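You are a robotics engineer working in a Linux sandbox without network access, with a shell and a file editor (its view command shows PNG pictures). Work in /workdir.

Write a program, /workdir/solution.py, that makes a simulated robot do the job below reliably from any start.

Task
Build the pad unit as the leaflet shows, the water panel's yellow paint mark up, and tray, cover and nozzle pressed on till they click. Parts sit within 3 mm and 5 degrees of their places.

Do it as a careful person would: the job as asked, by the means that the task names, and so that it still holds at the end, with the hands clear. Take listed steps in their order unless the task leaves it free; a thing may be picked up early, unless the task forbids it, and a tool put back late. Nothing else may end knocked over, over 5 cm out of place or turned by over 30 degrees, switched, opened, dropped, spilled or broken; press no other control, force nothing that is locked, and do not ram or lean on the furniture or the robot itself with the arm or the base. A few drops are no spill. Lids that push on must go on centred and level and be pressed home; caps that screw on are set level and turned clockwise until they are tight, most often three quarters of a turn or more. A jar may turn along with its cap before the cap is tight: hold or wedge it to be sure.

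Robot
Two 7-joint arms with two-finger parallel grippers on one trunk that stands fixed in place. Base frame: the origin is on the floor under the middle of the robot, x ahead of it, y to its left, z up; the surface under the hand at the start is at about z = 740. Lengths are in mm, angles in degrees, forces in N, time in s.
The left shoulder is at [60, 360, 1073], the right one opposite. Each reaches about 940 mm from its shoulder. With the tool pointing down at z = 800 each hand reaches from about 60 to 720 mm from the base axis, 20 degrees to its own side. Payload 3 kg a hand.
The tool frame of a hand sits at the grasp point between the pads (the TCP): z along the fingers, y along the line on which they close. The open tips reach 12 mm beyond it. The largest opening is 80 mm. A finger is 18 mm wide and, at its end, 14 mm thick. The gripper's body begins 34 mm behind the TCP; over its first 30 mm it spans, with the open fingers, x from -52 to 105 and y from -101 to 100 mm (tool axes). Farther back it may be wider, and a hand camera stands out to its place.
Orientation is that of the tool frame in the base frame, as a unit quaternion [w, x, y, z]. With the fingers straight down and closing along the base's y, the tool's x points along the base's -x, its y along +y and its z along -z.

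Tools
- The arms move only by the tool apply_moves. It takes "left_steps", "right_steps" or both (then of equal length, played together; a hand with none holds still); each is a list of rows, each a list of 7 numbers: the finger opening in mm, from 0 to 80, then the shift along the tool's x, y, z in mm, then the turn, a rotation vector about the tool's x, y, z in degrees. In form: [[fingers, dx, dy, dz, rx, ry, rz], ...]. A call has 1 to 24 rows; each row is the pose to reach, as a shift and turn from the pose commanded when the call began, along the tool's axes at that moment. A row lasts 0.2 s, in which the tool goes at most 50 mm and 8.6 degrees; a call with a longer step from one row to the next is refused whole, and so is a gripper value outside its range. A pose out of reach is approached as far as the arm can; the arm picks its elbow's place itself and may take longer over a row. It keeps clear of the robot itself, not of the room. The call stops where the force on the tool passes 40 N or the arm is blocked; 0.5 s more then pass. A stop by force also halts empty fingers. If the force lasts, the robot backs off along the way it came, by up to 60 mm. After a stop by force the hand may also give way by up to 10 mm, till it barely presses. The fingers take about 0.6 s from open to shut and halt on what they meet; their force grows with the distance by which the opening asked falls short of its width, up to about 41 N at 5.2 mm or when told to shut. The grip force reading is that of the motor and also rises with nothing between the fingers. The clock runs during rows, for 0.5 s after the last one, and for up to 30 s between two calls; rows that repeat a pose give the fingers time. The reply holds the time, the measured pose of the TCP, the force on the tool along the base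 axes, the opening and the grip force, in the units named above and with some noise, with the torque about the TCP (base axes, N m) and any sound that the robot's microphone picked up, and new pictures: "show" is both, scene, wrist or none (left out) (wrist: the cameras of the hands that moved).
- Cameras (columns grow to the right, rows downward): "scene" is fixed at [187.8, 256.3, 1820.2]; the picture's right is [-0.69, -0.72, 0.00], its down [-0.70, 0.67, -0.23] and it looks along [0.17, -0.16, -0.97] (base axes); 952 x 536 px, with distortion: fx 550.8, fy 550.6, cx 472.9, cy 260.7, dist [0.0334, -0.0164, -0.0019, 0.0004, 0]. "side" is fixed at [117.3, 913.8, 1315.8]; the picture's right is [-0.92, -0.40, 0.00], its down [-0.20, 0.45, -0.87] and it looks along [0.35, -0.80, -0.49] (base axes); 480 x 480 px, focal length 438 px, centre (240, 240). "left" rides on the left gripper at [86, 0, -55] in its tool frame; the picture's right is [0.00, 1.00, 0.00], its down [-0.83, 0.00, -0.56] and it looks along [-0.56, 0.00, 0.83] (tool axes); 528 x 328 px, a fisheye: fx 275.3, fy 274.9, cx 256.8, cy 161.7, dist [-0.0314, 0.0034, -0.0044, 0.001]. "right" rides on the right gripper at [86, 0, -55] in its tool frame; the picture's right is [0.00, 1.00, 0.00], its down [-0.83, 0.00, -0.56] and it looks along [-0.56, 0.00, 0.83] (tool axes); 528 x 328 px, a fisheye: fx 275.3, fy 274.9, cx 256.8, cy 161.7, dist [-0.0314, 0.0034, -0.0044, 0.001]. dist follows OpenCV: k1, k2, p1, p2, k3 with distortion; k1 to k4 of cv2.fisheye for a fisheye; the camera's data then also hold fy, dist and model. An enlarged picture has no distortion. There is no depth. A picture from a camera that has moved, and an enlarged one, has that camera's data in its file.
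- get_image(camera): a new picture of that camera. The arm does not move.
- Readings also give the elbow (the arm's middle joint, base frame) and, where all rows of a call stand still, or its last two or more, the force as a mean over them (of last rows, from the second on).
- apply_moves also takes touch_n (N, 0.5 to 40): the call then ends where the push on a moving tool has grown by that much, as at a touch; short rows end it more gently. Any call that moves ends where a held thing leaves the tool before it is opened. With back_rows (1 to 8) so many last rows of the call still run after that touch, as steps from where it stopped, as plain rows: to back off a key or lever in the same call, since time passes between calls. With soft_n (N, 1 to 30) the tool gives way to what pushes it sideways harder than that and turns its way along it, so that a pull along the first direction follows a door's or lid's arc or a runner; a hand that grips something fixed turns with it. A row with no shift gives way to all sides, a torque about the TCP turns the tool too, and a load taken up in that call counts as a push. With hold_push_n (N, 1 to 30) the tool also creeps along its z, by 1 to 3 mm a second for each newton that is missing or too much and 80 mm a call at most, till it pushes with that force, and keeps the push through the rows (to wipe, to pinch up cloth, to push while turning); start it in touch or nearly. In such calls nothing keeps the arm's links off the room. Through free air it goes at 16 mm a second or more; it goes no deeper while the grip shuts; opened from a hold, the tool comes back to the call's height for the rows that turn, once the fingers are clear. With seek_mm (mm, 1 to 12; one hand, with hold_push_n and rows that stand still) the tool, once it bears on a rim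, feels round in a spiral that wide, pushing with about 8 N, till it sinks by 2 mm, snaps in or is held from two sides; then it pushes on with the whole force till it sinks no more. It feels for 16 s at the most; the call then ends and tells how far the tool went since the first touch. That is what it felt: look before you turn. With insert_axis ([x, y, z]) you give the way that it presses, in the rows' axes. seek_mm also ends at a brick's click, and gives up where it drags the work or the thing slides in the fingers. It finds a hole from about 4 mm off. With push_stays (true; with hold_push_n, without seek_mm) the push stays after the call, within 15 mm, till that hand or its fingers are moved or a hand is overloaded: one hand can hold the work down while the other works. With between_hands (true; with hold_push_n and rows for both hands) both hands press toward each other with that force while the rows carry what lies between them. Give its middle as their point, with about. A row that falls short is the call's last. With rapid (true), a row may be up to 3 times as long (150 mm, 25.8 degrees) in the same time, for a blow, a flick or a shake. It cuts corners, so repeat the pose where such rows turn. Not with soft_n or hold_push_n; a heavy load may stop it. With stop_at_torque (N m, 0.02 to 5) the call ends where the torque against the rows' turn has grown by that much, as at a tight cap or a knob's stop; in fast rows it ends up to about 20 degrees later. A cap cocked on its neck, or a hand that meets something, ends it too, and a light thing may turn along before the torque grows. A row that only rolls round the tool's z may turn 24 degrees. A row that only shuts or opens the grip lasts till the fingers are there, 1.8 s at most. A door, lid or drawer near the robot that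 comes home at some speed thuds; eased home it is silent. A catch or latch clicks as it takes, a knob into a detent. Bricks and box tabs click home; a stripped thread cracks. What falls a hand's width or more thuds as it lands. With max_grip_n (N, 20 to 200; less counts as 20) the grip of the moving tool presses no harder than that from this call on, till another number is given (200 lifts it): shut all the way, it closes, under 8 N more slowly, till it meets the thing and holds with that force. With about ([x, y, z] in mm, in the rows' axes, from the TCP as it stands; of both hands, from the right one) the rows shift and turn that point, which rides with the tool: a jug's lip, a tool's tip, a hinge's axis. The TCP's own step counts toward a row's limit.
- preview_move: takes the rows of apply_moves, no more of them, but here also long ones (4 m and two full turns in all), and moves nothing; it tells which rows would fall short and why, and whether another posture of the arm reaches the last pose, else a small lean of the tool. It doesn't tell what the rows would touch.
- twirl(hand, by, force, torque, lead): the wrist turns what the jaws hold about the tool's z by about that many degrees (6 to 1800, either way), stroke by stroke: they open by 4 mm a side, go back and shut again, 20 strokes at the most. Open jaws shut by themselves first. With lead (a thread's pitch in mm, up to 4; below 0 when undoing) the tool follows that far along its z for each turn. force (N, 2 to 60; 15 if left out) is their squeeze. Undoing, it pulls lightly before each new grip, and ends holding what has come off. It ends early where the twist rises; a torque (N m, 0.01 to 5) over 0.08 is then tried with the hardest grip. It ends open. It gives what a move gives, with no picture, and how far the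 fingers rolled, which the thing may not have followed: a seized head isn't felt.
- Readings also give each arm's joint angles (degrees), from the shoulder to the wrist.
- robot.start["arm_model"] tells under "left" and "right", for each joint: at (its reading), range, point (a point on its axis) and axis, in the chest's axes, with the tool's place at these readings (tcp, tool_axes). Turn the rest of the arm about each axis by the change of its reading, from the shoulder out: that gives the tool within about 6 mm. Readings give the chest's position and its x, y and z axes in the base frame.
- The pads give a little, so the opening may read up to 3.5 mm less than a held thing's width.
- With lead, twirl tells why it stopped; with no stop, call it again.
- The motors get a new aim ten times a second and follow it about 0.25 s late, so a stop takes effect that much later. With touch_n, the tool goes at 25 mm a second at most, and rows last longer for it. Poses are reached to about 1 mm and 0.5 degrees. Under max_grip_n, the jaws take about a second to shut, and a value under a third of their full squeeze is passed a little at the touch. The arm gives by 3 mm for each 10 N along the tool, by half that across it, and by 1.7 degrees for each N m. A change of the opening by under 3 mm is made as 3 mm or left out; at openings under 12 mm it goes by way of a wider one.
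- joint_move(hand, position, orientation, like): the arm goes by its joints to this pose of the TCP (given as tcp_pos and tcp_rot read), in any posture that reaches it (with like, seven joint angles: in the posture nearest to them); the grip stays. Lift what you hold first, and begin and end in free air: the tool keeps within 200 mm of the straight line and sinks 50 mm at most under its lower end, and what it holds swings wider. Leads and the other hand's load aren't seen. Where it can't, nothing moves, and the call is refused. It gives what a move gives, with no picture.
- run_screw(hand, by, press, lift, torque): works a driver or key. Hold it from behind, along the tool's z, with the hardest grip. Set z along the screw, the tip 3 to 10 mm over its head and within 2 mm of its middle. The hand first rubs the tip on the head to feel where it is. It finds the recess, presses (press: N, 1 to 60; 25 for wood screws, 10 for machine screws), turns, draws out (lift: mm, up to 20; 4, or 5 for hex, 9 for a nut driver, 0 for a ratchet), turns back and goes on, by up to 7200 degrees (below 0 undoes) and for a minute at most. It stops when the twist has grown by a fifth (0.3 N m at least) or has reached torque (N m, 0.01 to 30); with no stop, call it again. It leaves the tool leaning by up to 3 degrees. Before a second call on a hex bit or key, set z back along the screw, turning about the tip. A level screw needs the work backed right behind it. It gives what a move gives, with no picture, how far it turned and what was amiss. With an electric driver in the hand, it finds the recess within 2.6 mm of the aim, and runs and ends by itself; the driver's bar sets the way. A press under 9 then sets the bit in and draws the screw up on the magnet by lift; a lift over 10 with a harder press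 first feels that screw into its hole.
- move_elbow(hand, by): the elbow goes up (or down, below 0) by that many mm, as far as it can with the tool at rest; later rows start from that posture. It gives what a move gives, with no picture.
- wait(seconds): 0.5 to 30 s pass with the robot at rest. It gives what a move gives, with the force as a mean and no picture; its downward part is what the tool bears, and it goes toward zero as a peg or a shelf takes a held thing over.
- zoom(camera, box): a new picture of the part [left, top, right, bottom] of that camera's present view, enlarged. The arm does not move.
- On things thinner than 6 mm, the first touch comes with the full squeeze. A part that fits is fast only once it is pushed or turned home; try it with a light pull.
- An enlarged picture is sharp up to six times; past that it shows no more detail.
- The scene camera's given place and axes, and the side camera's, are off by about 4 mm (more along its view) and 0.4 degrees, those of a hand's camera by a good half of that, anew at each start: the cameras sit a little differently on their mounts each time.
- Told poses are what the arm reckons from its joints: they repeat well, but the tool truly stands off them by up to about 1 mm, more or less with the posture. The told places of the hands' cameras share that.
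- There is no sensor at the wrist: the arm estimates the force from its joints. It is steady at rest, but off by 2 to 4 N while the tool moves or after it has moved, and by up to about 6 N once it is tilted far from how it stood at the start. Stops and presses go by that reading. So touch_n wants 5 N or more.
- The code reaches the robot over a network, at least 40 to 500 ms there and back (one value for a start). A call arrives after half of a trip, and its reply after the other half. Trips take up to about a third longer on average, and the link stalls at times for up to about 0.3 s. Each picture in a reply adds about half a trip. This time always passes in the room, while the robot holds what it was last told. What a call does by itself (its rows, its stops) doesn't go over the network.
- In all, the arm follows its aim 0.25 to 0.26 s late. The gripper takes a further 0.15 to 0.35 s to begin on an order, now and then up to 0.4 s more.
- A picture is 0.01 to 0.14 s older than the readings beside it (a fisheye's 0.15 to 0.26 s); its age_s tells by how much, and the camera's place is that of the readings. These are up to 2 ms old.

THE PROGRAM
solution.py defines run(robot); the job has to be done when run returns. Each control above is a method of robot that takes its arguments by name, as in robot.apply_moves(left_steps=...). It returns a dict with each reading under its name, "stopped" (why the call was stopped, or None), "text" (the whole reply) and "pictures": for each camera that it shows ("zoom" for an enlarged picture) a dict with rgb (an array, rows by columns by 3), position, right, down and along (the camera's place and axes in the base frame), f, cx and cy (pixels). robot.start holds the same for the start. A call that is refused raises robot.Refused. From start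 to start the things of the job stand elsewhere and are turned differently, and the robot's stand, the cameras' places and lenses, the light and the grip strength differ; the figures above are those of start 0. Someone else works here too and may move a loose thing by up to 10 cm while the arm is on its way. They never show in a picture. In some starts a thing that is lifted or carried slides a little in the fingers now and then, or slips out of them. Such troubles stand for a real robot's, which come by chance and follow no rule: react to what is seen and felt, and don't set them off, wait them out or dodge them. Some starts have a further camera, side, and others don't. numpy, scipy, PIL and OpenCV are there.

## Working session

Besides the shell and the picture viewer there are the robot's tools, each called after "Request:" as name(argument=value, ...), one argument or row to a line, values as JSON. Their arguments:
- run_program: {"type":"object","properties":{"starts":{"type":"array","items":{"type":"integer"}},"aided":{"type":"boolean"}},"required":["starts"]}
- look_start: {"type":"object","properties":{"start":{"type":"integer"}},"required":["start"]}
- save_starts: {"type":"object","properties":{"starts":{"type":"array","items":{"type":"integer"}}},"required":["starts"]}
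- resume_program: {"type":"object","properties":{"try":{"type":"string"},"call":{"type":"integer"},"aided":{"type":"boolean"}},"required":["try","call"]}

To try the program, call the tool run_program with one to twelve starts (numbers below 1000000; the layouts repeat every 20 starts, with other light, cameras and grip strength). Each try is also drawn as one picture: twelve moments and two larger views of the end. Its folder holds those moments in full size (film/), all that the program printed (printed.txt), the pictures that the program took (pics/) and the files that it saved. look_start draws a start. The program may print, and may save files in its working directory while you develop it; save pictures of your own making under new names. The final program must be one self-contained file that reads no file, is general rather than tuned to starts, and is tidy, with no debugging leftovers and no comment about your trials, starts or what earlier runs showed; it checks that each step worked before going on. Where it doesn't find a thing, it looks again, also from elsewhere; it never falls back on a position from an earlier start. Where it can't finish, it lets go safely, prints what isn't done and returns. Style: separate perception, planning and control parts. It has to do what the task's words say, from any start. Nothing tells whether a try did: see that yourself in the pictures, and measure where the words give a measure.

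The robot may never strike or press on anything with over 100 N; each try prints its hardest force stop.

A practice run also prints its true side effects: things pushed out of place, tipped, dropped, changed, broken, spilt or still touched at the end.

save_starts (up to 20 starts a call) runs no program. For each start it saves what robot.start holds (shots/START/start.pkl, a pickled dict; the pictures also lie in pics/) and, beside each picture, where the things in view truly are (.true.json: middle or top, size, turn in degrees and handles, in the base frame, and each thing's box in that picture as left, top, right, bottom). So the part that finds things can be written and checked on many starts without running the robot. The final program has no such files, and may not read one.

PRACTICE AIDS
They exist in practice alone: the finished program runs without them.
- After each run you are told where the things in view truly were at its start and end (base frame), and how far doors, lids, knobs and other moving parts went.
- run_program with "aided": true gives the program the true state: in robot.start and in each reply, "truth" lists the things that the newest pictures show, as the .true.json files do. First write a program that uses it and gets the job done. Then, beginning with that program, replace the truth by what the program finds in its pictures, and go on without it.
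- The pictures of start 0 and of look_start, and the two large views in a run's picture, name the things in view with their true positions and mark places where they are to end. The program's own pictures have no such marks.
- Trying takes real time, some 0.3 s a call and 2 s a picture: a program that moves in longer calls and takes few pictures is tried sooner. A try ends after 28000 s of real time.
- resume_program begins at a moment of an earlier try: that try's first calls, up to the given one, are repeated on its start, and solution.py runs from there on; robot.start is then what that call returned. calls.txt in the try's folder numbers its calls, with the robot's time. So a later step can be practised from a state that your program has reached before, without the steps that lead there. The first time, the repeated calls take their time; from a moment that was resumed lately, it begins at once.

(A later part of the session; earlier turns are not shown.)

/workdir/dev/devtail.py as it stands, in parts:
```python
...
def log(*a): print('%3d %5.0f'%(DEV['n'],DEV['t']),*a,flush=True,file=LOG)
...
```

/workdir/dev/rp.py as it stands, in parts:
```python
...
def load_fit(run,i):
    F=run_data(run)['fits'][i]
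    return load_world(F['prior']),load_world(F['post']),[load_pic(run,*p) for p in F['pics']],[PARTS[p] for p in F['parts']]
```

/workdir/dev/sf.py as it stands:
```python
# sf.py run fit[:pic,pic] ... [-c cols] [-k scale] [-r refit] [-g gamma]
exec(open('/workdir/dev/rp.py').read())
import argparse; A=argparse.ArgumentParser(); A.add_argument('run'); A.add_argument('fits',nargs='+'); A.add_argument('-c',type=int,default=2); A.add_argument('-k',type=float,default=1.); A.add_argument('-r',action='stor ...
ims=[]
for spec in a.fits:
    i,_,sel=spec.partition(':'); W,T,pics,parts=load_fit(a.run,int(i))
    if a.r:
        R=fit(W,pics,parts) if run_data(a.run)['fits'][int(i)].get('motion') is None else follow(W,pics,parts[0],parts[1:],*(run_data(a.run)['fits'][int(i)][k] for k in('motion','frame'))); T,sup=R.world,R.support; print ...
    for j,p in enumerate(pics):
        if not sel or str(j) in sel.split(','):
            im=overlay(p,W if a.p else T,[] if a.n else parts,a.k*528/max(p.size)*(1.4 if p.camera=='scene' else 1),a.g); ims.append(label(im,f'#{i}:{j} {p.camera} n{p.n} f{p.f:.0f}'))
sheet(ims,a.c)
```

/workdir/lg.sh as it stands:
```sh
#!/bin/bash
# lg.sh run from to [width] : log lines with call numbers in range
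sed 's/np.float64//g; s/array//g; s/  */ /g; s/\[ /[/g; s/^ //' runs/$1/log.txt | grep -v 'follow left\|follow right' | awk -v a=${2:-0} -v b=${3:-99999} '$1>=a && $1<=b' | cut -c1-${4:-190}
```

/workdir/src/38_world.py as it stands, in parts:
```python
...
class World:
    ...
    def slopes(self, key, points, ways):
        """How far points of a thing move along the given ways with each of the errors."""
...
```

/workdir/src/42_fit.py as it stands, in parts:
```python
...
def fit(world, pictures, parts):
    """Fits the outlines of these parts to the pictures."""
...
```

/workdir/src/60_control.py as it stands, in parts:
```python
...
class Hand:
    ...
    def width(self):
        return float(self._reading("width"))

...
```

View /workdir/v/m.png

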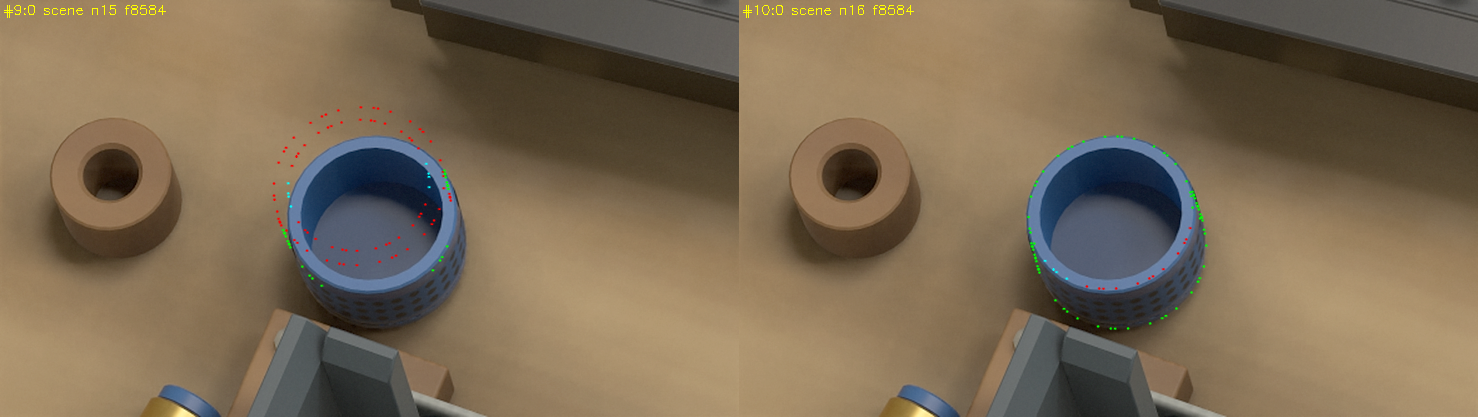

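```bash
cd /workdir; export OMP_NUM_THREADS=1; cat > /tmp/t.py <<'EOF'
exec(open('/workdir/dev/rp.py').read())
W,T,pics,parts=load_fit('024_start34',9)
op=polish
def polish(r,c,so,e):
    o=op(r,c,so,e); sl=W.slot[parts[0]]; print('  start',np.round(e[sl][:2],1),'->',np.round(o[0][sl][:2],1),'ev %.1f'%o[2],'n',len(r.width),'w %.1f'%r.weight.sum(),'width %.1f'%r.width.mean(),'found %.2f'%np.mean(o[3]>1)); return o
R=fit(W,pics,parts); print(R.support)
print(np.sqrt(np.diag(W.covariance))[W.slot[parts[0]]])
EOF
python /tmp/t.py
```

```text
  start [0. 0.] -> [-2.2 -1.8] ev -1.1 n 29 w 9.3 width 2.3 found 0.38
  start [4.6 4. ] -> [4.4 3.8] ev -7.6 n 29 w 9.3 width 2.3 found 0.66
  start [3.9 3.8] -> [4.1 4. ] ev -7.3 n 29 w 9.3 width 2.3 found 0.72
  start [4.5 3.7] -> [4.5 3.7] ev -7.6 n 29 w 9.3 width 2.3 found 0.69
  start [4.5 3.8] -> [4.4 3.7] ev -7.6 n 29 w 9.3 width 2.3 found 0.69
  start [4.6 3.8] -> [4.5 3.7] ev -7.6 n 29 w 9.3 width 2.3 found 0.72
  start [4.4 3.7] -> [4.4 3.7] ev -7.6 n 29 w 9.3 width 2.3 found 0.69
  start [-2.2 -1.8] -> [-2.2 -1.8] ev -12.6 n 28 w 9.0 width 1.5 found 0.25
  start [-1.3 -4.2] -> [-1.1 -4.6] ev -13.3 n 28 w 9.0 width 1.5 found 0.32
  start [-1.1 -1.9] -> [-0.5 -1.2] ev -12.2 n 28 w 9.0 width 1.5 found 0.32
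  start [-2.3 -2. ] -> [-2.1 -1.9] ev -12.2 n 28 w 9.0 width 1.5 found 0.29
  start [-1.6 -0.2] -> [-1.6 -0.2] ev -12.8 n 28 w 9.0 width 1.5 found 0.32
  start [-1.2 -0.3] -> [-1.6 -0.2] ev -12.8 n 28 w 9.0 width 1.5 found 0.32
  start [-2.3 -1.5] -> [-2.1 -1.4] ev -12.6 n 28 w 9.0 width 1.5 found 0.25
  start [-0.5 -1.2] -> [-0.4 -1.5] ev -14.4 n 28 w 9.0 width 1.5 found 0.36
{<__main__.Part object at 0x7f1d19ee2c10>: np.float64(0.3181773797767857)}
[6.81 6.81 0.3  0.15 0.15 8.74]
```

```bash
cd /workdir; export OMP_NUM_THREADS=1; cat > /tmp/t.py <<'EOF'
exec(open('/workdir/dev/rp.py').read())
W,T,pics,parts=load_fit('024_start34',9)
op=polish; n=0
def polish(r,c,so,e):
    global n; n+=1
    o=op(r,c,so,e); sl=W.slot[parts[0]]
    if n<3:
        print('ev',o[2],'like',r.weight@np.log((1+o[3])*(1-r.chance)),np.round(o[0][sl],1))
        mv=r.slopes@o[0]
        for i in range(len(r.width)): print(int(r.debug[i,0]),int(r.debug[i,1]),'w%.2f'%r.weight[i],'mv %.0f'%mv[i],'odds %.1f'%o[3][i],np.round(r.peaks[i]),np.round(r.strengths[i],1),'cl %.3f'%r.clutter[i]) if n==2 else None
    return o
R=fit(W,pics,parts)
EOF
python /tmp/t.py; cat src/28_outline.py
```

```text
ev -1.1382056265212483 like 5.4324250720056755 [-2.2 -1.8 -0.   0.   0.  -2.3]
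ev -7.582753797479377 like -0.2680068395298019 [ 4.4  3.8 -0.  -0.   0.  -5.3]
0 0 w0.16 mv 30 odds 6.0 [  28.   80.  -89.   13. -109.] [0.8 0.8 0.8 0.8 0.6] cl 0.023
0 0 w0.16 mv 31 odds 9.3 [  30.   14.  -81. -109.   82.] [0.9 0.8 0.7 0.6 0.6] cl 0.018
0 0 w0.16 mv 21 odds 7.3 [  -1.   19. -110.  -73.   52.] [0.8 0.7 0.5 0.5 0.4] cl 0.015
0 -1 w0.32 mv 2 odds 0.7 [ -26.   -5. -121.  -75.  -63.] [0.8 0.6 0.6 0.4 0.4] cl 0.015
0 -1 w0.32 mv -18 odds 0.6 [ -40. -114.  -24.  -86.  108.] [0.8 0.8 0.8 0.6 0.5] cl 0.017
0 -1 w0.32 mv -29 odds 14.4 [ -47.  -33. -114.  -92.  -79.] [0.9 0.8 0.8 0.6 0.4] cl 0.018
0 -1 w0.32 mv -30 odds 17.3 [ -48.  -33. -112.  -92.  -82.] [0.8 0.8 0.7 0.6 0.5] cl 0.018
0 -1 w0.32 mv -21 odds 3.8 [ -42.  -26. -109.  -79.    0.] [0.8 0.7 0.7 0.5 0. ] cl 0.014
0 -1 w0.32 mv -2 odds 0.1 [-30. -10. -87.   0.   0.] [0.8 0.6 0.6 0.  0. ] cl 0.011
0 0 w0.16 mv 18 odds 6.5 [  16.  -88.   79.   -7. -117.] [0.8 0.7 0.6 0.6 0.4] cl 0.015
1 0 w0.16 mv 30 odds 6.2 [ 47.  99.  31. -71. -91.] [0.9 0.8 0.8 0.7 0.6] cl 0.022
1 0 w0.16 mv 31 odds 7.3 [ 48.  32. -63. -91. 100.] [0.8 0.8 0.7 0.6 0.6] cl 0.021
1 0 w0.16 mv 21 odds 5.1 [  18.   38. -103.  -54.   71.] [0.8 0.7 0.5 0.5 0.4] cl 0.014
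1 0 w0.16 mv 2 odds 0.0 [  -9.   14. -104. -115.  -58.] [0.8 0.6 0.6 0.5 0.4] cl 0.015
1 0 w0.16 mv -18 odds 0.5 [-24. -98.  -7. -71.   0.] [0.8 0.8 0.7 0.6 0. ] cl 0.015
1 0 w0.16 mv -29 odds 7.1 [-31. -16. -97. -76. -64.] [0.9 0.8 0.8 0.6 0.4] cl 0.018
1 0 w0.16 mv -30 odds 7.5 [-32. -17. -96. -76. -66.] [0.9 0.8 0.7 0.6 0.5] cl 0.020
1 0 w0.16 mv -21 odds 1.4 [ -26.   -9.  -93.  -62. -109.] [0.9 0.7 0.7 0.6 0.5] cl 0.016
1 0 w0.16 mv -2 odds 0.0 [ -12.    9.  -68. -111.    0.] [0.8 0.6 0.6 0.3 0. ] cl 0.012
1 0 w0.16 mv 18 odds 0.2 [ 35. -69.  97.  12. -94.] [0.8 0.7 0.6 0.6 0.4] cl 0.015
2 -1 w0.58 mv 29 odds 0.0 [-15.  43. -30.  88.  69.] [0.9 0.8 0.8 0.5 0.5] cl 0.023
2 -1 w0.58 mv 21 odds 22.8 [-25.  -9.  18. -39.  63.] [0.9 0.8 0.7 0.4 0.2] cl 0.015
2 -1 w0.58 mv 18 odds 4.0 [ -8.  42. -24.  13.  56.] [0.9 0.8 0.7 0.6 0.5] cl 0.020
3 -1 w0.58 mv 4 odds 9.4 [-18.  -0. -65. -97. 120.] [0.9 0.9 0.7 0.3 0.3] cl 0.015
3 -1 w0.58 mv 4 odds 5.3 [-18.  -1. -82.   0.   0.] [0.9 0.9 0.7 0.  0. ] cl 0.012
3 -1 w0.58 mv 4 odds 0.1 [ -21.   -4. -107.  -46.    0.] [0.8 0.8 0.6 0.6 0. ] cl 0.014
4 1 w0.58 mv -1 odds 36.8 [   1.   17.  -33.  -93. -112.] [0.9 0.8 0.3 0.3 0.2] cl 0.013
4 1 w0.58 mv -1 odds 11.3 [ 18.   2. 119.  39. -22.] [0.9 0.8 0.7 0.5 0.2] cl 0.017
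4 1 w0.58 mv -1 odds 1.0 [ 22.   5.  99.  54. -88.] [0.8 0.8 0.6 0.4 0.2] cl 0.014
# ==================================================================================================
# Outlines: the edges by which a thing is known in a picture, cut into short pieces
# ==================================================================================================

PIECE_POINTS = 12
ALONG_PIECE = np.linspace(0.05, 0.95, PIECE_POINTS)


def straight(a, b, longest=18.0):
    """A straight edge, as an array by piece, point and coordinate."""
    a, b = np.array(a, float), np.array(b, float)
    count = int(np.ceil(np.linalg.norm(b - a) / longest))
    return a + (b - a) * ((np.arange(count)[:, None] + ALONG_PIECE) / count)[..., None]


def chain(*corners):
    return [straight(a, b) for a, b in zip(corners, corners[1:])]


def circle(radius, z, y=0.0, count=10):
    angle = 2 * np.pi * (np.arange(count)[:, None] + ALONG_PIECE) / count
    return np.stack([radius * np.cos(angle), y + radius * np.sin(angle), z + 0 * angle], 2)


def mirrored(edges, *normals):
    for normal in normals:
        edges = edges + [edge * (1 - 2 * normal) for edge in edges]
    return edges


def bar(section, along):
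    """A rounded, convex bar, given by points round one end and the way to the other end."""
    return np.array([section, np.add(section, along)], float)


def barrel(radius, low, high, top_radius=None):
    return np.array([circle(r, z, count=4).reshape(-1, 3) for r, z in ((radius, low), (top_radius or radius, high))])


def colour(light=9, warm=9, green=9, rough=9):
    """Limits of how much lighter, warmer and greener than the board's wood a thing is, and how patterned."""
    return np.array([span(limits) for limits in (light, warm, green, rough)])


@dataclass
class Outline:
    body: Solids          # what blocks the view
    edges: list
    bars: list = ()       # rounded stretches, whose edges depend on the view
    colour: np.ndarray = None
    tone: int = 0         # whether it is darker (-1) or lighter (1) than what is usually behind it
    ragged: bool = False  # known by its pattern, not by sharp edges
    token: tuple = ()     # lines across what tells its ends apart, and the tint that changes along them
    reversible: bool = False      # the same end for end, but for that token

    def pieces(self, eye):
        """All pieces as seen from a point in the thing's own axes, and the edge that each is on."""
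        edges = list(self.edges)
        for first, last in self.bars:
            along = unit((last - first).mean(0))
            across = unit(np.cross(along, first.mean(0) - eye))
            depth = (first - eye) @ np.cross(across, along)
            bearing = (first - eye) @ across / depth.clip(1e-3)
            for n in (bearing.argmin(), bearing.argmax()) if depth.min() > 0 else ():
                edges.append(straight(first[n], last[n], np.clip(np.linalg.norm(last[n] - first[n]) / 3, 6, 18)))
        return np.concatenate(edges), np.repeat(np.arange(len(edges)), [len(edge) for edge in edges])
```

```bash
cd /workdir; export OMP_NUM_THREADS=1; python dev/sf.py 024_start36 79 80 83 89 -c 2 -k 1 -p; sed -n 60,100p src/29_shapes.py
```

```text
    return Outline(box(x, y, z), edges, (), colour(warm=(-0.6, -0.18), rough=(0.45, 9)), ragged=True,
                   token=([straight((side, -45, z - 5), (side, 45, z - 5), 99)[0] for side in (-x, 0, x)], WARM),
                   reversible=True)


def tray_outline():
    tubes = np.arange(-2.5, 3) * 37.7
    body = (box((20.5, 22), 126.6, (-38.5, 0)).mirrored(X) + box((20.5, 22), 120.3, (-50, -38)).mirrored(X)
            + box(20.5, (125.2, 126.6), (-27, 0)).mirrored(Y) + box(20.5, 125.5, (-26.8, -24.8))
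            + box((-35, -22), 112, (-1.8, 0)) + box((22, 35), (3.5, 112), (-1.8, 0)).mirrored(Y)
            + box(16.3, (126.6, 131), (-2.6, -0.8)).mirrored(Y))
    body = sum((box(7, (y - 7, y + 7), (-25, -15.5)) for y in tubes), body)
    corner = (chain((22, 112, -0.3), (22, 126.6, -0.3), (22.5, 126.8, -38.5), (22.5, 120.2, -38.5), (22.7, 120.2, -49.7),
                    (22.7, 0, -49.7))
              + chain((20.6, 0, -0.2), (20.6, 125, -0.2)) + chain((20.5, 0, -24.8), (20.5, 125, -24.8)))
    end = [straight((-x, y, z), (x, y, z)) for x, y, z in ((20.5, 125.3, -24.9), (20.5, 125.4, -0.4), (22, 126.8, -27))]
    lips = [bar([(35.05, 4, -0.6), (34.6, 4, 0), (35, 4, -1.6), (28, 4, -0.9)], 108 * Y),
            bar([(22, 112.1, -0.3), (22, 112.1, -1.6), (22, 100, -0.9)], 13 * X)]
    tab = bar([(-16.3, 131, -0.9), (-16.3, 131, -2.5), (-16.3, 128.5, -1.7)], 32.6 * X)
    notch = mirrored([straight((23, 3.3, -0.3), (35, 3.3, -0.3))], Y)
    edges = mirrored(corner, X, Y) + mirrored(end, Y) + notch + [circle(8.5, -24.7, y, 6) for y in tubes]
    return Outline(body, edges, mirrored(lips, X, Y) + mirrored([tab], Y), BLACK, tone=-1,
                   token=([straight((x, -9, 0), (x, 9, 0))[0] for x in (27, 29, 31)], LIGHT), reversible=True)


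def cover_outline():
    body = box(23.1, 126.6, (-20, -17)) + box((18, 20), 110, (-27, -20)).mirrored(X) + cylinder(13.7, (-17.2, 0))
    plate = (mirrored([straight((23.1, -122, z), (23.1, 122, z)) for z in (-17.2, -19.7)], X)
             + mirrored([straight((-18, 126.6, z), (18, 126.6, z)) for z in (-17.2, -19.7)], Y))
    rings = [circle(13.5, -0.7), circle(7.3, -0.1), circle(5.75, -2.3, count=8), circle(13.9, -17.2)]
    return Outline(body, plate + rings, [barrel(13.9, -16.5, -1.5, 13.7)], colour((0.3, 9), (-0.7, -0.25)), tone=1)


def nozzle_outline():
    body = cylinder(5.5, (-16, 0)) + cylinder(10.8, (0, 12)) + cylinder(8.5, (12, 26)) + cylinder(7.3, (26, 30))
    rings = [circle(radius, z, count=6) for radius, z in ((4.3, -15.9), (10.3, 0), (10.5, 12), (8.2, 25.8), (7.15, 30))]
    nut = bar([11.5 * direction(angle) + 0.8 * Z for angle in range(30, 360, 60)], 10.4 * Z)
    return Outline(body, rings, [barrel(5.4, -14.5, -0.5), nut, barrel(8.4, 12.5, 25.5), barrel(7.3, 26.5, 29.5)],
                   colour(warm=(0.1, 9), green=(0.075, 9)), token=([straight((0, 0, 18), (0, 0, 31))[0]], WARM))
```

View /workdir/v/m.png

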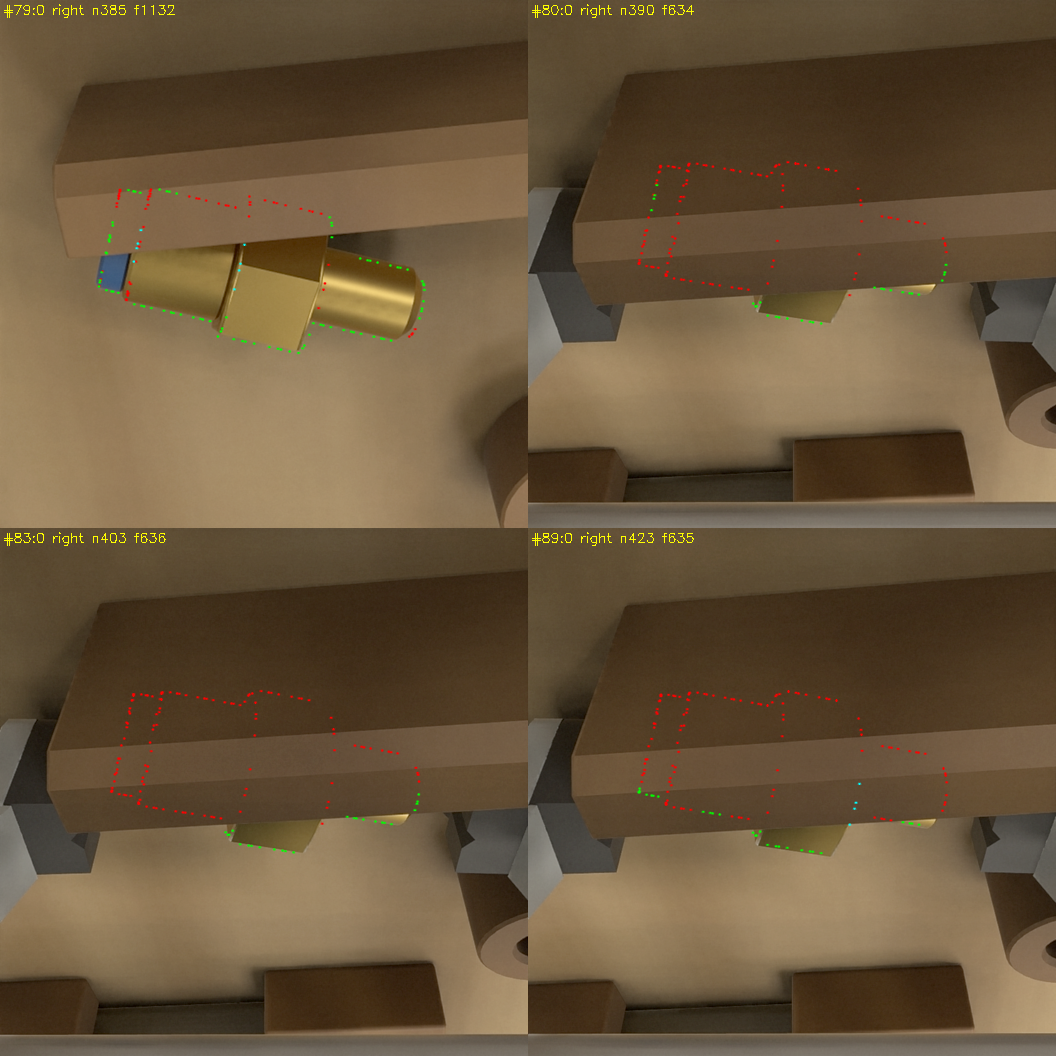

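```bash
cd /workdir; grep -hE "follow [0-9.:,-]+,[0-9.:,-]+,[0-9.:-]+\*" runs/024_start3[0-35789]/log.txt | sed 's/  */ /g' | cut -c1-140 | head -20; echo; ./lg.sh 024_start31 28 66 170 | grep -v "ends\|s frame\|s cover\|s panel\|s tray"; echo; grep -h "follow right\|follow left" runs/024_start31/log.txt | awk '$1>190 && $1<200' | cut -c1-200; ./lg.sh 024_start31 192 196 200
```

```text
323 364 #68 follow 0.79:53,0.79:56,0.80:57* lllrrs tray 0.80 d2.0/1.2 T-B[ 0.3 -0.1 -2.3] y-90.0 t0; frame 0.77 d1.1/0.0 T-B[-0.7 1.3 -0.8] 
371 426 #77 follow 0.00:-31,0.86:39,0.86:40* llrrrs cover 0.86 d5.4/0.3 T-B[-0.2 -0.4 -1. ] y-90.0 t0; tray 0.74 d0.4/0.1 T-B[ 0.1 -0.1 -0.9
275 348 #64 follow 0.51:-20,0.62:-20,0.62:-17* lllrss panel 0.62 d2.6/1.1 T-B[2.5 0.6 1.7] y91.0 t0; frame 0.00 d0.7/0.2 T-B[ 0.5 1. -0.6] y
500 639 #100 follow 0.00:-2,0.00:-5,0.67:-14* l nozzle 0.67 d3.2/4.2 T-B[0.9 0.5 1.9] y90.0 t1; cover 0.48 d0.2/0.0 T-B[ 0.4 0.9 -0.9] y-89.
518 665 #103 follow 0.53:5,0.57:-3,0.84:9* lrs nozzle 0.84 d7.2/2.5 T-B[ 0.1 0.4 -0.7] y91.0 t2; cover 0.71 d0.4/0.1 T-B[ 0.2 1.1 -1.1] y-90

30 31 #19 follow 0.81:-3*,0.81:-7,0.82:-11 l strainer 0.81 d1.2/0.3 T-B[0.5 -1. -0.2] y159.0 t0
30 31 moved by 1.2
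35 40 #20 follow 0.82:-1*,0.83:-6,0.82:-11 l strainer 0.82 d0.1/1.6 T-B[0.5 -1. -0.2] y159.0 t0
35 40 moved by 0.1
37 43 grip left strainer 36.6 41.9 [0. 2.1 -0.8]
41 48 #21 follow 0.79:-2*,0.80:-7,0.80:-14 l strainer 0.79 d0.3/0.6 T-B[0.1 -1.3 -0. ] y158.0 t0
46 53 #22 follow 0.74:-1*,0.80:-8,0.83:-15 l strainer 0.74 d0.2/0.1 T-B[-0.2 -0.8 -0.7] y-157.0 t1
52 62 #23 follow 0.80:-3*,0.81:-7,0.81:-11 l strainer 0.80 d0.5/0.0 T-B[-0.2 -1. -0.4] y-157.0 t0
52 62 moved by 0.5
52 62 plan strainer ('left', '6.9', ([0., 0., 24., 121., 121., -13.]), 54, ([68., 30., 0., 115., -12., 25., 36.]), ([489., -16., 758.]))
57 70 #24 follow 0.75:-3*,0.75:-8,0.69:-13 l strainer 0.75 d0.4/0.0 T-B[-0.2 -0.6 -0.4] y-157.0 t0
57 70 moved by 0.4
60 75 TROUBLE the fingers met something on the way to a part

196   231 follow right 2 4.3s 99.0 want [-28 -32   0 131   0  81 -28] off 0.2
199   237 follow left 2 4.3s 69.0 want [-28 -32   0 131   0  81 -28] off 0.1
192 221 #54 follow 0.81:68*,0.81:55,0.81:46 lllrrrs frame 0.81 d0.5/0.1 T-B[0.4 -0.9 -0.8] y-90.0 t0; base 0.65 d0.4/0.0 T-B[0.7 -0.6 -0.7] y-90.0 t0
192 221 > FINAL False frame off [0.8 0.5 0.3 0.1 -0.2 0.2] doubt [0.13 0.11 0.23]
194 227 TROUBLE the right arm did not get where it was sent
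```

```bash
cd /workdir; ./lg.sh 024_start39 25 33 200; echo; ./lg.sh 024_start31 400 458 210 | grep -v "views"
```

```text
29 32 #19 follow 0.79:-3*,0.80:-7,0.80:-12 l strainer 0.79 d0.5/0.3 T-B[0.5 0.3 -0.2] y89.0 t0
29 32 moved by 0.5
32 39 TROUBLE the fingers met something on the way to a part

404 490 #88 follow 0.71:1*,0.72:-9,0.74:-17 l cover 0.71 d0.2/0.0 T-B[0.2 -3.2 -1.5] y-90.0 t0; tray 0.00 d0.0/0.0 T-B[0.8 0.2 -0.5] y-90.0 t0; frame 0.00 d0.0/0.0 T-B[0.8 0.4 -0.8] y-90.0 t0
411 495 #89 follow 0.73:13*,0.72:4,0.78:-4 lrrs cover 0.73 d1.3/0.2 T-B[0.1 -3. -0.1] y-90.0 t0; tray 0.78 d0.8/0.0 T-B[0.2 0.6 -0.6] y-90.0 t0; frame 0.69 d0.7/0.0 T-B[0.3 0.8 -0.9] y-90.0 t0
411 495 > cover off [-0.8 0.6 41.6 0. 0.3 0.1] doubt [0.2 0.22 0.48] ('slid', ([1.1, -0. , -0.2, 0.1, -0.1, 0.1]))
417 500 #90 follow 0.68:32*,0.68:20,0.70:11 llrs cover 0.68 d0.1/0.5 T-B[0.5 -3. -0.5] y-90.0 t0; tray 0.82 d0.6/0.0 T-B[0.3 1.2 -0.5] y-90.0 t0; frame 0.75 d0.4/0.0 T-B[0.3 1.2 -0.8] y-90.0 t0
417 500 > cover off [-0.2 0.2 13. -0.5 0.1 0.1] doubt [0.19 0.19 0.38] ('slid', ([1. , -0.1, -0.1, -0. , -0.5, 0. ]))
418 505 down [-0.3 -0. 3.8] False [-0.6 0.6 2. ]
419 509 press [0.7 -0.2 2.1] False [-1.1 0.6 2.7]
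424 510 #91 follow 0.70:23,0.71:27*,0.74:18 llrs cover 0.71 d1.8/1.5 T-B[0.3 -1.4 -0.3] y-90.0 t2; tray 0.80 d0.2/0.0 T-B[0.2 1.1 -0.4] y-90.0 t0; frame 0.75 d0.2/0.0 T-B[0.2 1.1 -0.8] y-90.0 t0
424 510 > cover off [-0.1 -0.1 3.9 -1.6 0. 0.1] doubt [0.19 0.21 0.48] ('slid', ([0.7, -0.1, -1.7, 0.2, -1.9, 0.1]))
424 510 TROUBLE the cover has not gone down to its seat
429 518 #92 follow 0.71:0*,0.73:-10,0.72:-17 l cover 0.71 d0.3/0.2 T-B[0.9 -1.8 -1. ] y-90.0 t2; tray 0.00 d0.0/0.0 T-B[0.4 1. -0.4] y-90.0 t0; frame 0.00 d0.0/0.0 T-B[0.4 1. -0.8] y-90.0 t0
439 528 #93 follow 0.81:16*,0.80:10,0.80:1 lrrrs cover 0.81 d1.2/0.1 T-B[1.2 -1. -0.2] y-90.0 t2; tray 0.73 d1.3/0.0 T-B[0.9 -0.3 -0.3] y-90.0 t0; frame 0.75 d0.9/0.1 T-B[0.5 -0.1 -0.8] y-90.0 t0
439 528 > cover off [-0.3 -2.9 45.9 -1.7 -0. 0.1] doubt [0.41 0.19 0.24] ('slid', ([0.4, -0.2, -1.6, 0.2, -2.1, -0. ]))
446 534 #94 follow 0.75:20*,0.75:7,0.77:0 lrrrs cover 0.75 d0.2/0.1 T-B[0.8 -0.7 -0.8] y-90.0 t0; tray 0.70 d0.2/0.0 T-B[0.9 -0.4 -0.3] y-90.0 t0; frame 0.73 d0.3/0.0 T-B[0.4 -0.2 -0.8] y-90.0 t0
446 534 > cover off [-0. -0.7 13.6 0.1 -0.1 0.1] doubt [0.32 0.16 0.3 ] ('slid', ([0.5, -0.2, -1.7, 0.2, -2. , -0. ]))
447 539 down [0.4 -0.1 1.7] False [0.1 2.2 1.5]
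448 543 TEXT ['heard: snap']
448 543 press [0.3 -0.1 0.3] True [-0.5 1.9 0.6]
457 548 #95 follow 0.88:68*,0.88:59,0.88:50 llrrrs cover 0.88 d0.3/0.4 T-B[0.6 -0.7 -0.5] y-90.0 t0; tray 0.78 d0.4/0.1 T-B[0.7 -0.6 -0.3] y-90.0 t0; frame 0.66 d0.5/0.1 T-B[0.3 -0.5 -0.8] y-90.0 t0
457 548 > FINAL True cover off [0. 0.1 0.2 -0. -0.2 0.2] doubt [0.15 0.12 0.18]
```

```bash
cd /workdir; export OMP_NUM_THREADS=1; cat > dev/calls.py <<'EOF'
import pickle,sys,numpy as np
np.set_printoptions(suppress=True,precision=1,linewidth=200)
D=pickle.load(open(f'/workdir/runs/{sys.argv[1]}/dev.pkl','rb')); a,b=map(int,sys.argv[2:4])
for n,name,args,r in D['calls']:
    if a<=n<=b:
        h=args.get('hand') or ('left' if 'left_steps' in args else 'right')
        what=('rows %d last %s %s'%(len(args[h+'_steps']),np.round(args[h+'_steps'][-1],1),{k:v for k,v in args.items() if 'steps' not in k}) if name=='apply_moves' else 'to %s like %s'%(np.round(args['position']),np.round(args['like'])))
        print(n,'%.0f'%r['time'],h,what,'\n     ->',r[h+'_tcp_pos'],'F',r[h+'_wrist_force'],'w',r[h+'_width'],'q',np.round(r[h+'_joint angles']),(r['stopped'] or '')[:150])
EOF
python dev/calls.py 024_start31 58 60; python dev/calls.py 024_start39 30 32; python dev/calls.py 024_start31 193 196;  python dev/calls.py 024_start39 167 168; ./lg.sh 024_start31 380 400 170
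```

```text
58 72 left rows 3 last [54.  0.  0.  0.  0.  0.  0.] {} 
     -> [296.3, -238.5, 854.6] F [1.2, 1.4, 0.3] w 53.6 q [ 68.  30.   1. 115. -13.  25.  36.] 
59 73 left rows 6 last [54.  -0.5 -0.4 34.9  0.  -0.  -0. ] {} 
     -> [301.2, -244.2, 820.7] F [-0.3, 1.5, 1.5] w 53.6 q [ 68.  35.   0. 112. -14.  22.  37.] 
60 75 left rows 12 last [54.  0.  0. 45. -0.  0.  0.] {'touch_n': 8.0} 
     -> [303.0, -246.0, 814.3] F [-1.4, -1.6, 0.5] w 53.6 q [ 68.  36.   0. 111. -14.  22.  37.] stopped in row 4 (left hand): the force on the tool changed by as much as was asked; the commanded pose now lies on the row's line, as far along as th
30 34 left rows 3 last [54.  0.  0.  0.  0. -0.  0.] {} 
     -> [357.8, -186.1, 856.4] F [1.0, -0.8, 0.7] w 54.1 q [ 59.  29.   2. 111.  -2.  39. -70.] 
31 36 left rows 6 last [54.   0.1  0.7 33.9  0.  -0.  -0. ] {} 
     -> [358.7, -185.8, 822.0] F [-0.2, -0.6, 2.0] w 54.1 q [ 59.  33.   2. 111.  -2.  36. -70.] 
32 39 left rows 12 last [54. -0. -0. 45. -0.  0.  0.] {'touch_n': 8.0} 
     -> [359.8, -186.5, 788.7] F [1.2, -0.7, 2.3] w 54.1 q [ 59.  37.   2. 110.  -3.  32. -69.] stopped in row 12 (left hand): the force on the tool changed by as much as was asked; the commanded pose now lies on the row's line, as far along as t
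193 225 right to [ 393. -184. 1174.] like [ 48. -28.  14. 162. -94.  96. -39.] 
     -> [393.3, -184.0, 1173.8] F [0.8, -2.7, -0.1] w 40.0 q [ 48. -28.  14. 162. -94.  96. -39.] 
194 227 right to [ 275. -306. 1322.] like [ 45. -66.  19. 157. -69. 103. -74.] 
     -> [274.5, -306.7, 1322.1] F [0.6, -2.1, -1.9] w 40.0 q [ 72. -60.   6. 156. -77. 124. -68.] 
195 229 right to [ 333. -384. 1214.] like [ 22. -46.   3. 143. -39. 103. -48.] 
     -> [333.5, -384.3, 1214.1] F [-1.8, 0.2, -1.1] w 40.0 q [ 21. -46.   4. 143. -39. 102. -48.] 
196 231 right to [ 400. -540. 1200.] like [-28. -32.  -0. 131.  -0.  81. -28.] 
     -> [399.6, -540.4, 1200.3] F [1.4, 0.1, -0.1] w 40.0 q [-28. -32.  -0. 130.  -0.  81. -28.] 
167 201 right to [ 395. -187. 1175.] like [ 46. -29.  16. 162. -94.  96. -39.] 
     -> [393.8, -187.0, 1175.2] F [-1.8, -1.1, -0.7] w 40.0 q [ 46. -29.  16. 162. -94.  95. -40.] 
168 203 right to [ 275. -307. 1322.] like [ 44. -67.  20. 157. -69. 102. -74.] 
     -> [275.4, -307.5, 1321.7] F [-2.8, -0.8, -1.8] w 40.0 q [ 72. -61.   6. 156. -78. 124. -68.] 
383 461 #83 follow 0.92:27*,0.92:20,0.92:14 s cover 0.92 d0.7/0.1 T-B[0.7 0.4 -1.4] y0.0 t0
384 461 #84 follow 0.87:10*,0.87:2,0.87:-3 s nozzle 0.87 d0.2/0.1 T-B[0.2 -2.2 -0.7] y15.0 t90
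384 461 plan cover ('left', '6.6', ([0., 0., -1., 127., 127., 0.]), 45, ([8., 0., 0., 156., -0., 23., 8.]), ([489., -14., 1111.]))
388 467 #85 follow 0.82:14*,0.84:7,0.83:1 l cover 0.82 d0.4/0.1 T-B[1. 0.3 -1.6] y0.0 t0
388 467 moved by 0.6
393 475 #86 follow 0.73:2*,0.74:-5,0.74:-10 l cover 0.73 d0.4/0.0 T-B[1.4 0.3 -1.6] y0.0 t0
393 475 moved by 0.4
395 478 grip left cover 26.0 42.1 [-1.1 1.4 2.9]
399 483 #87 follow 0.70:-6*,0.71:-12,0.71:-19 l cover 0.70 d1.1/0.2 T-B[2.9 0.3 -1.8] y0.0 t0
```

```bash
cd /workdir; export OMP_NUM_THREADS=1; python dev/sf.py 024_start31 87 89:1,2 90:2 -c 2 -k 1.2
```

```text
(no output)
```

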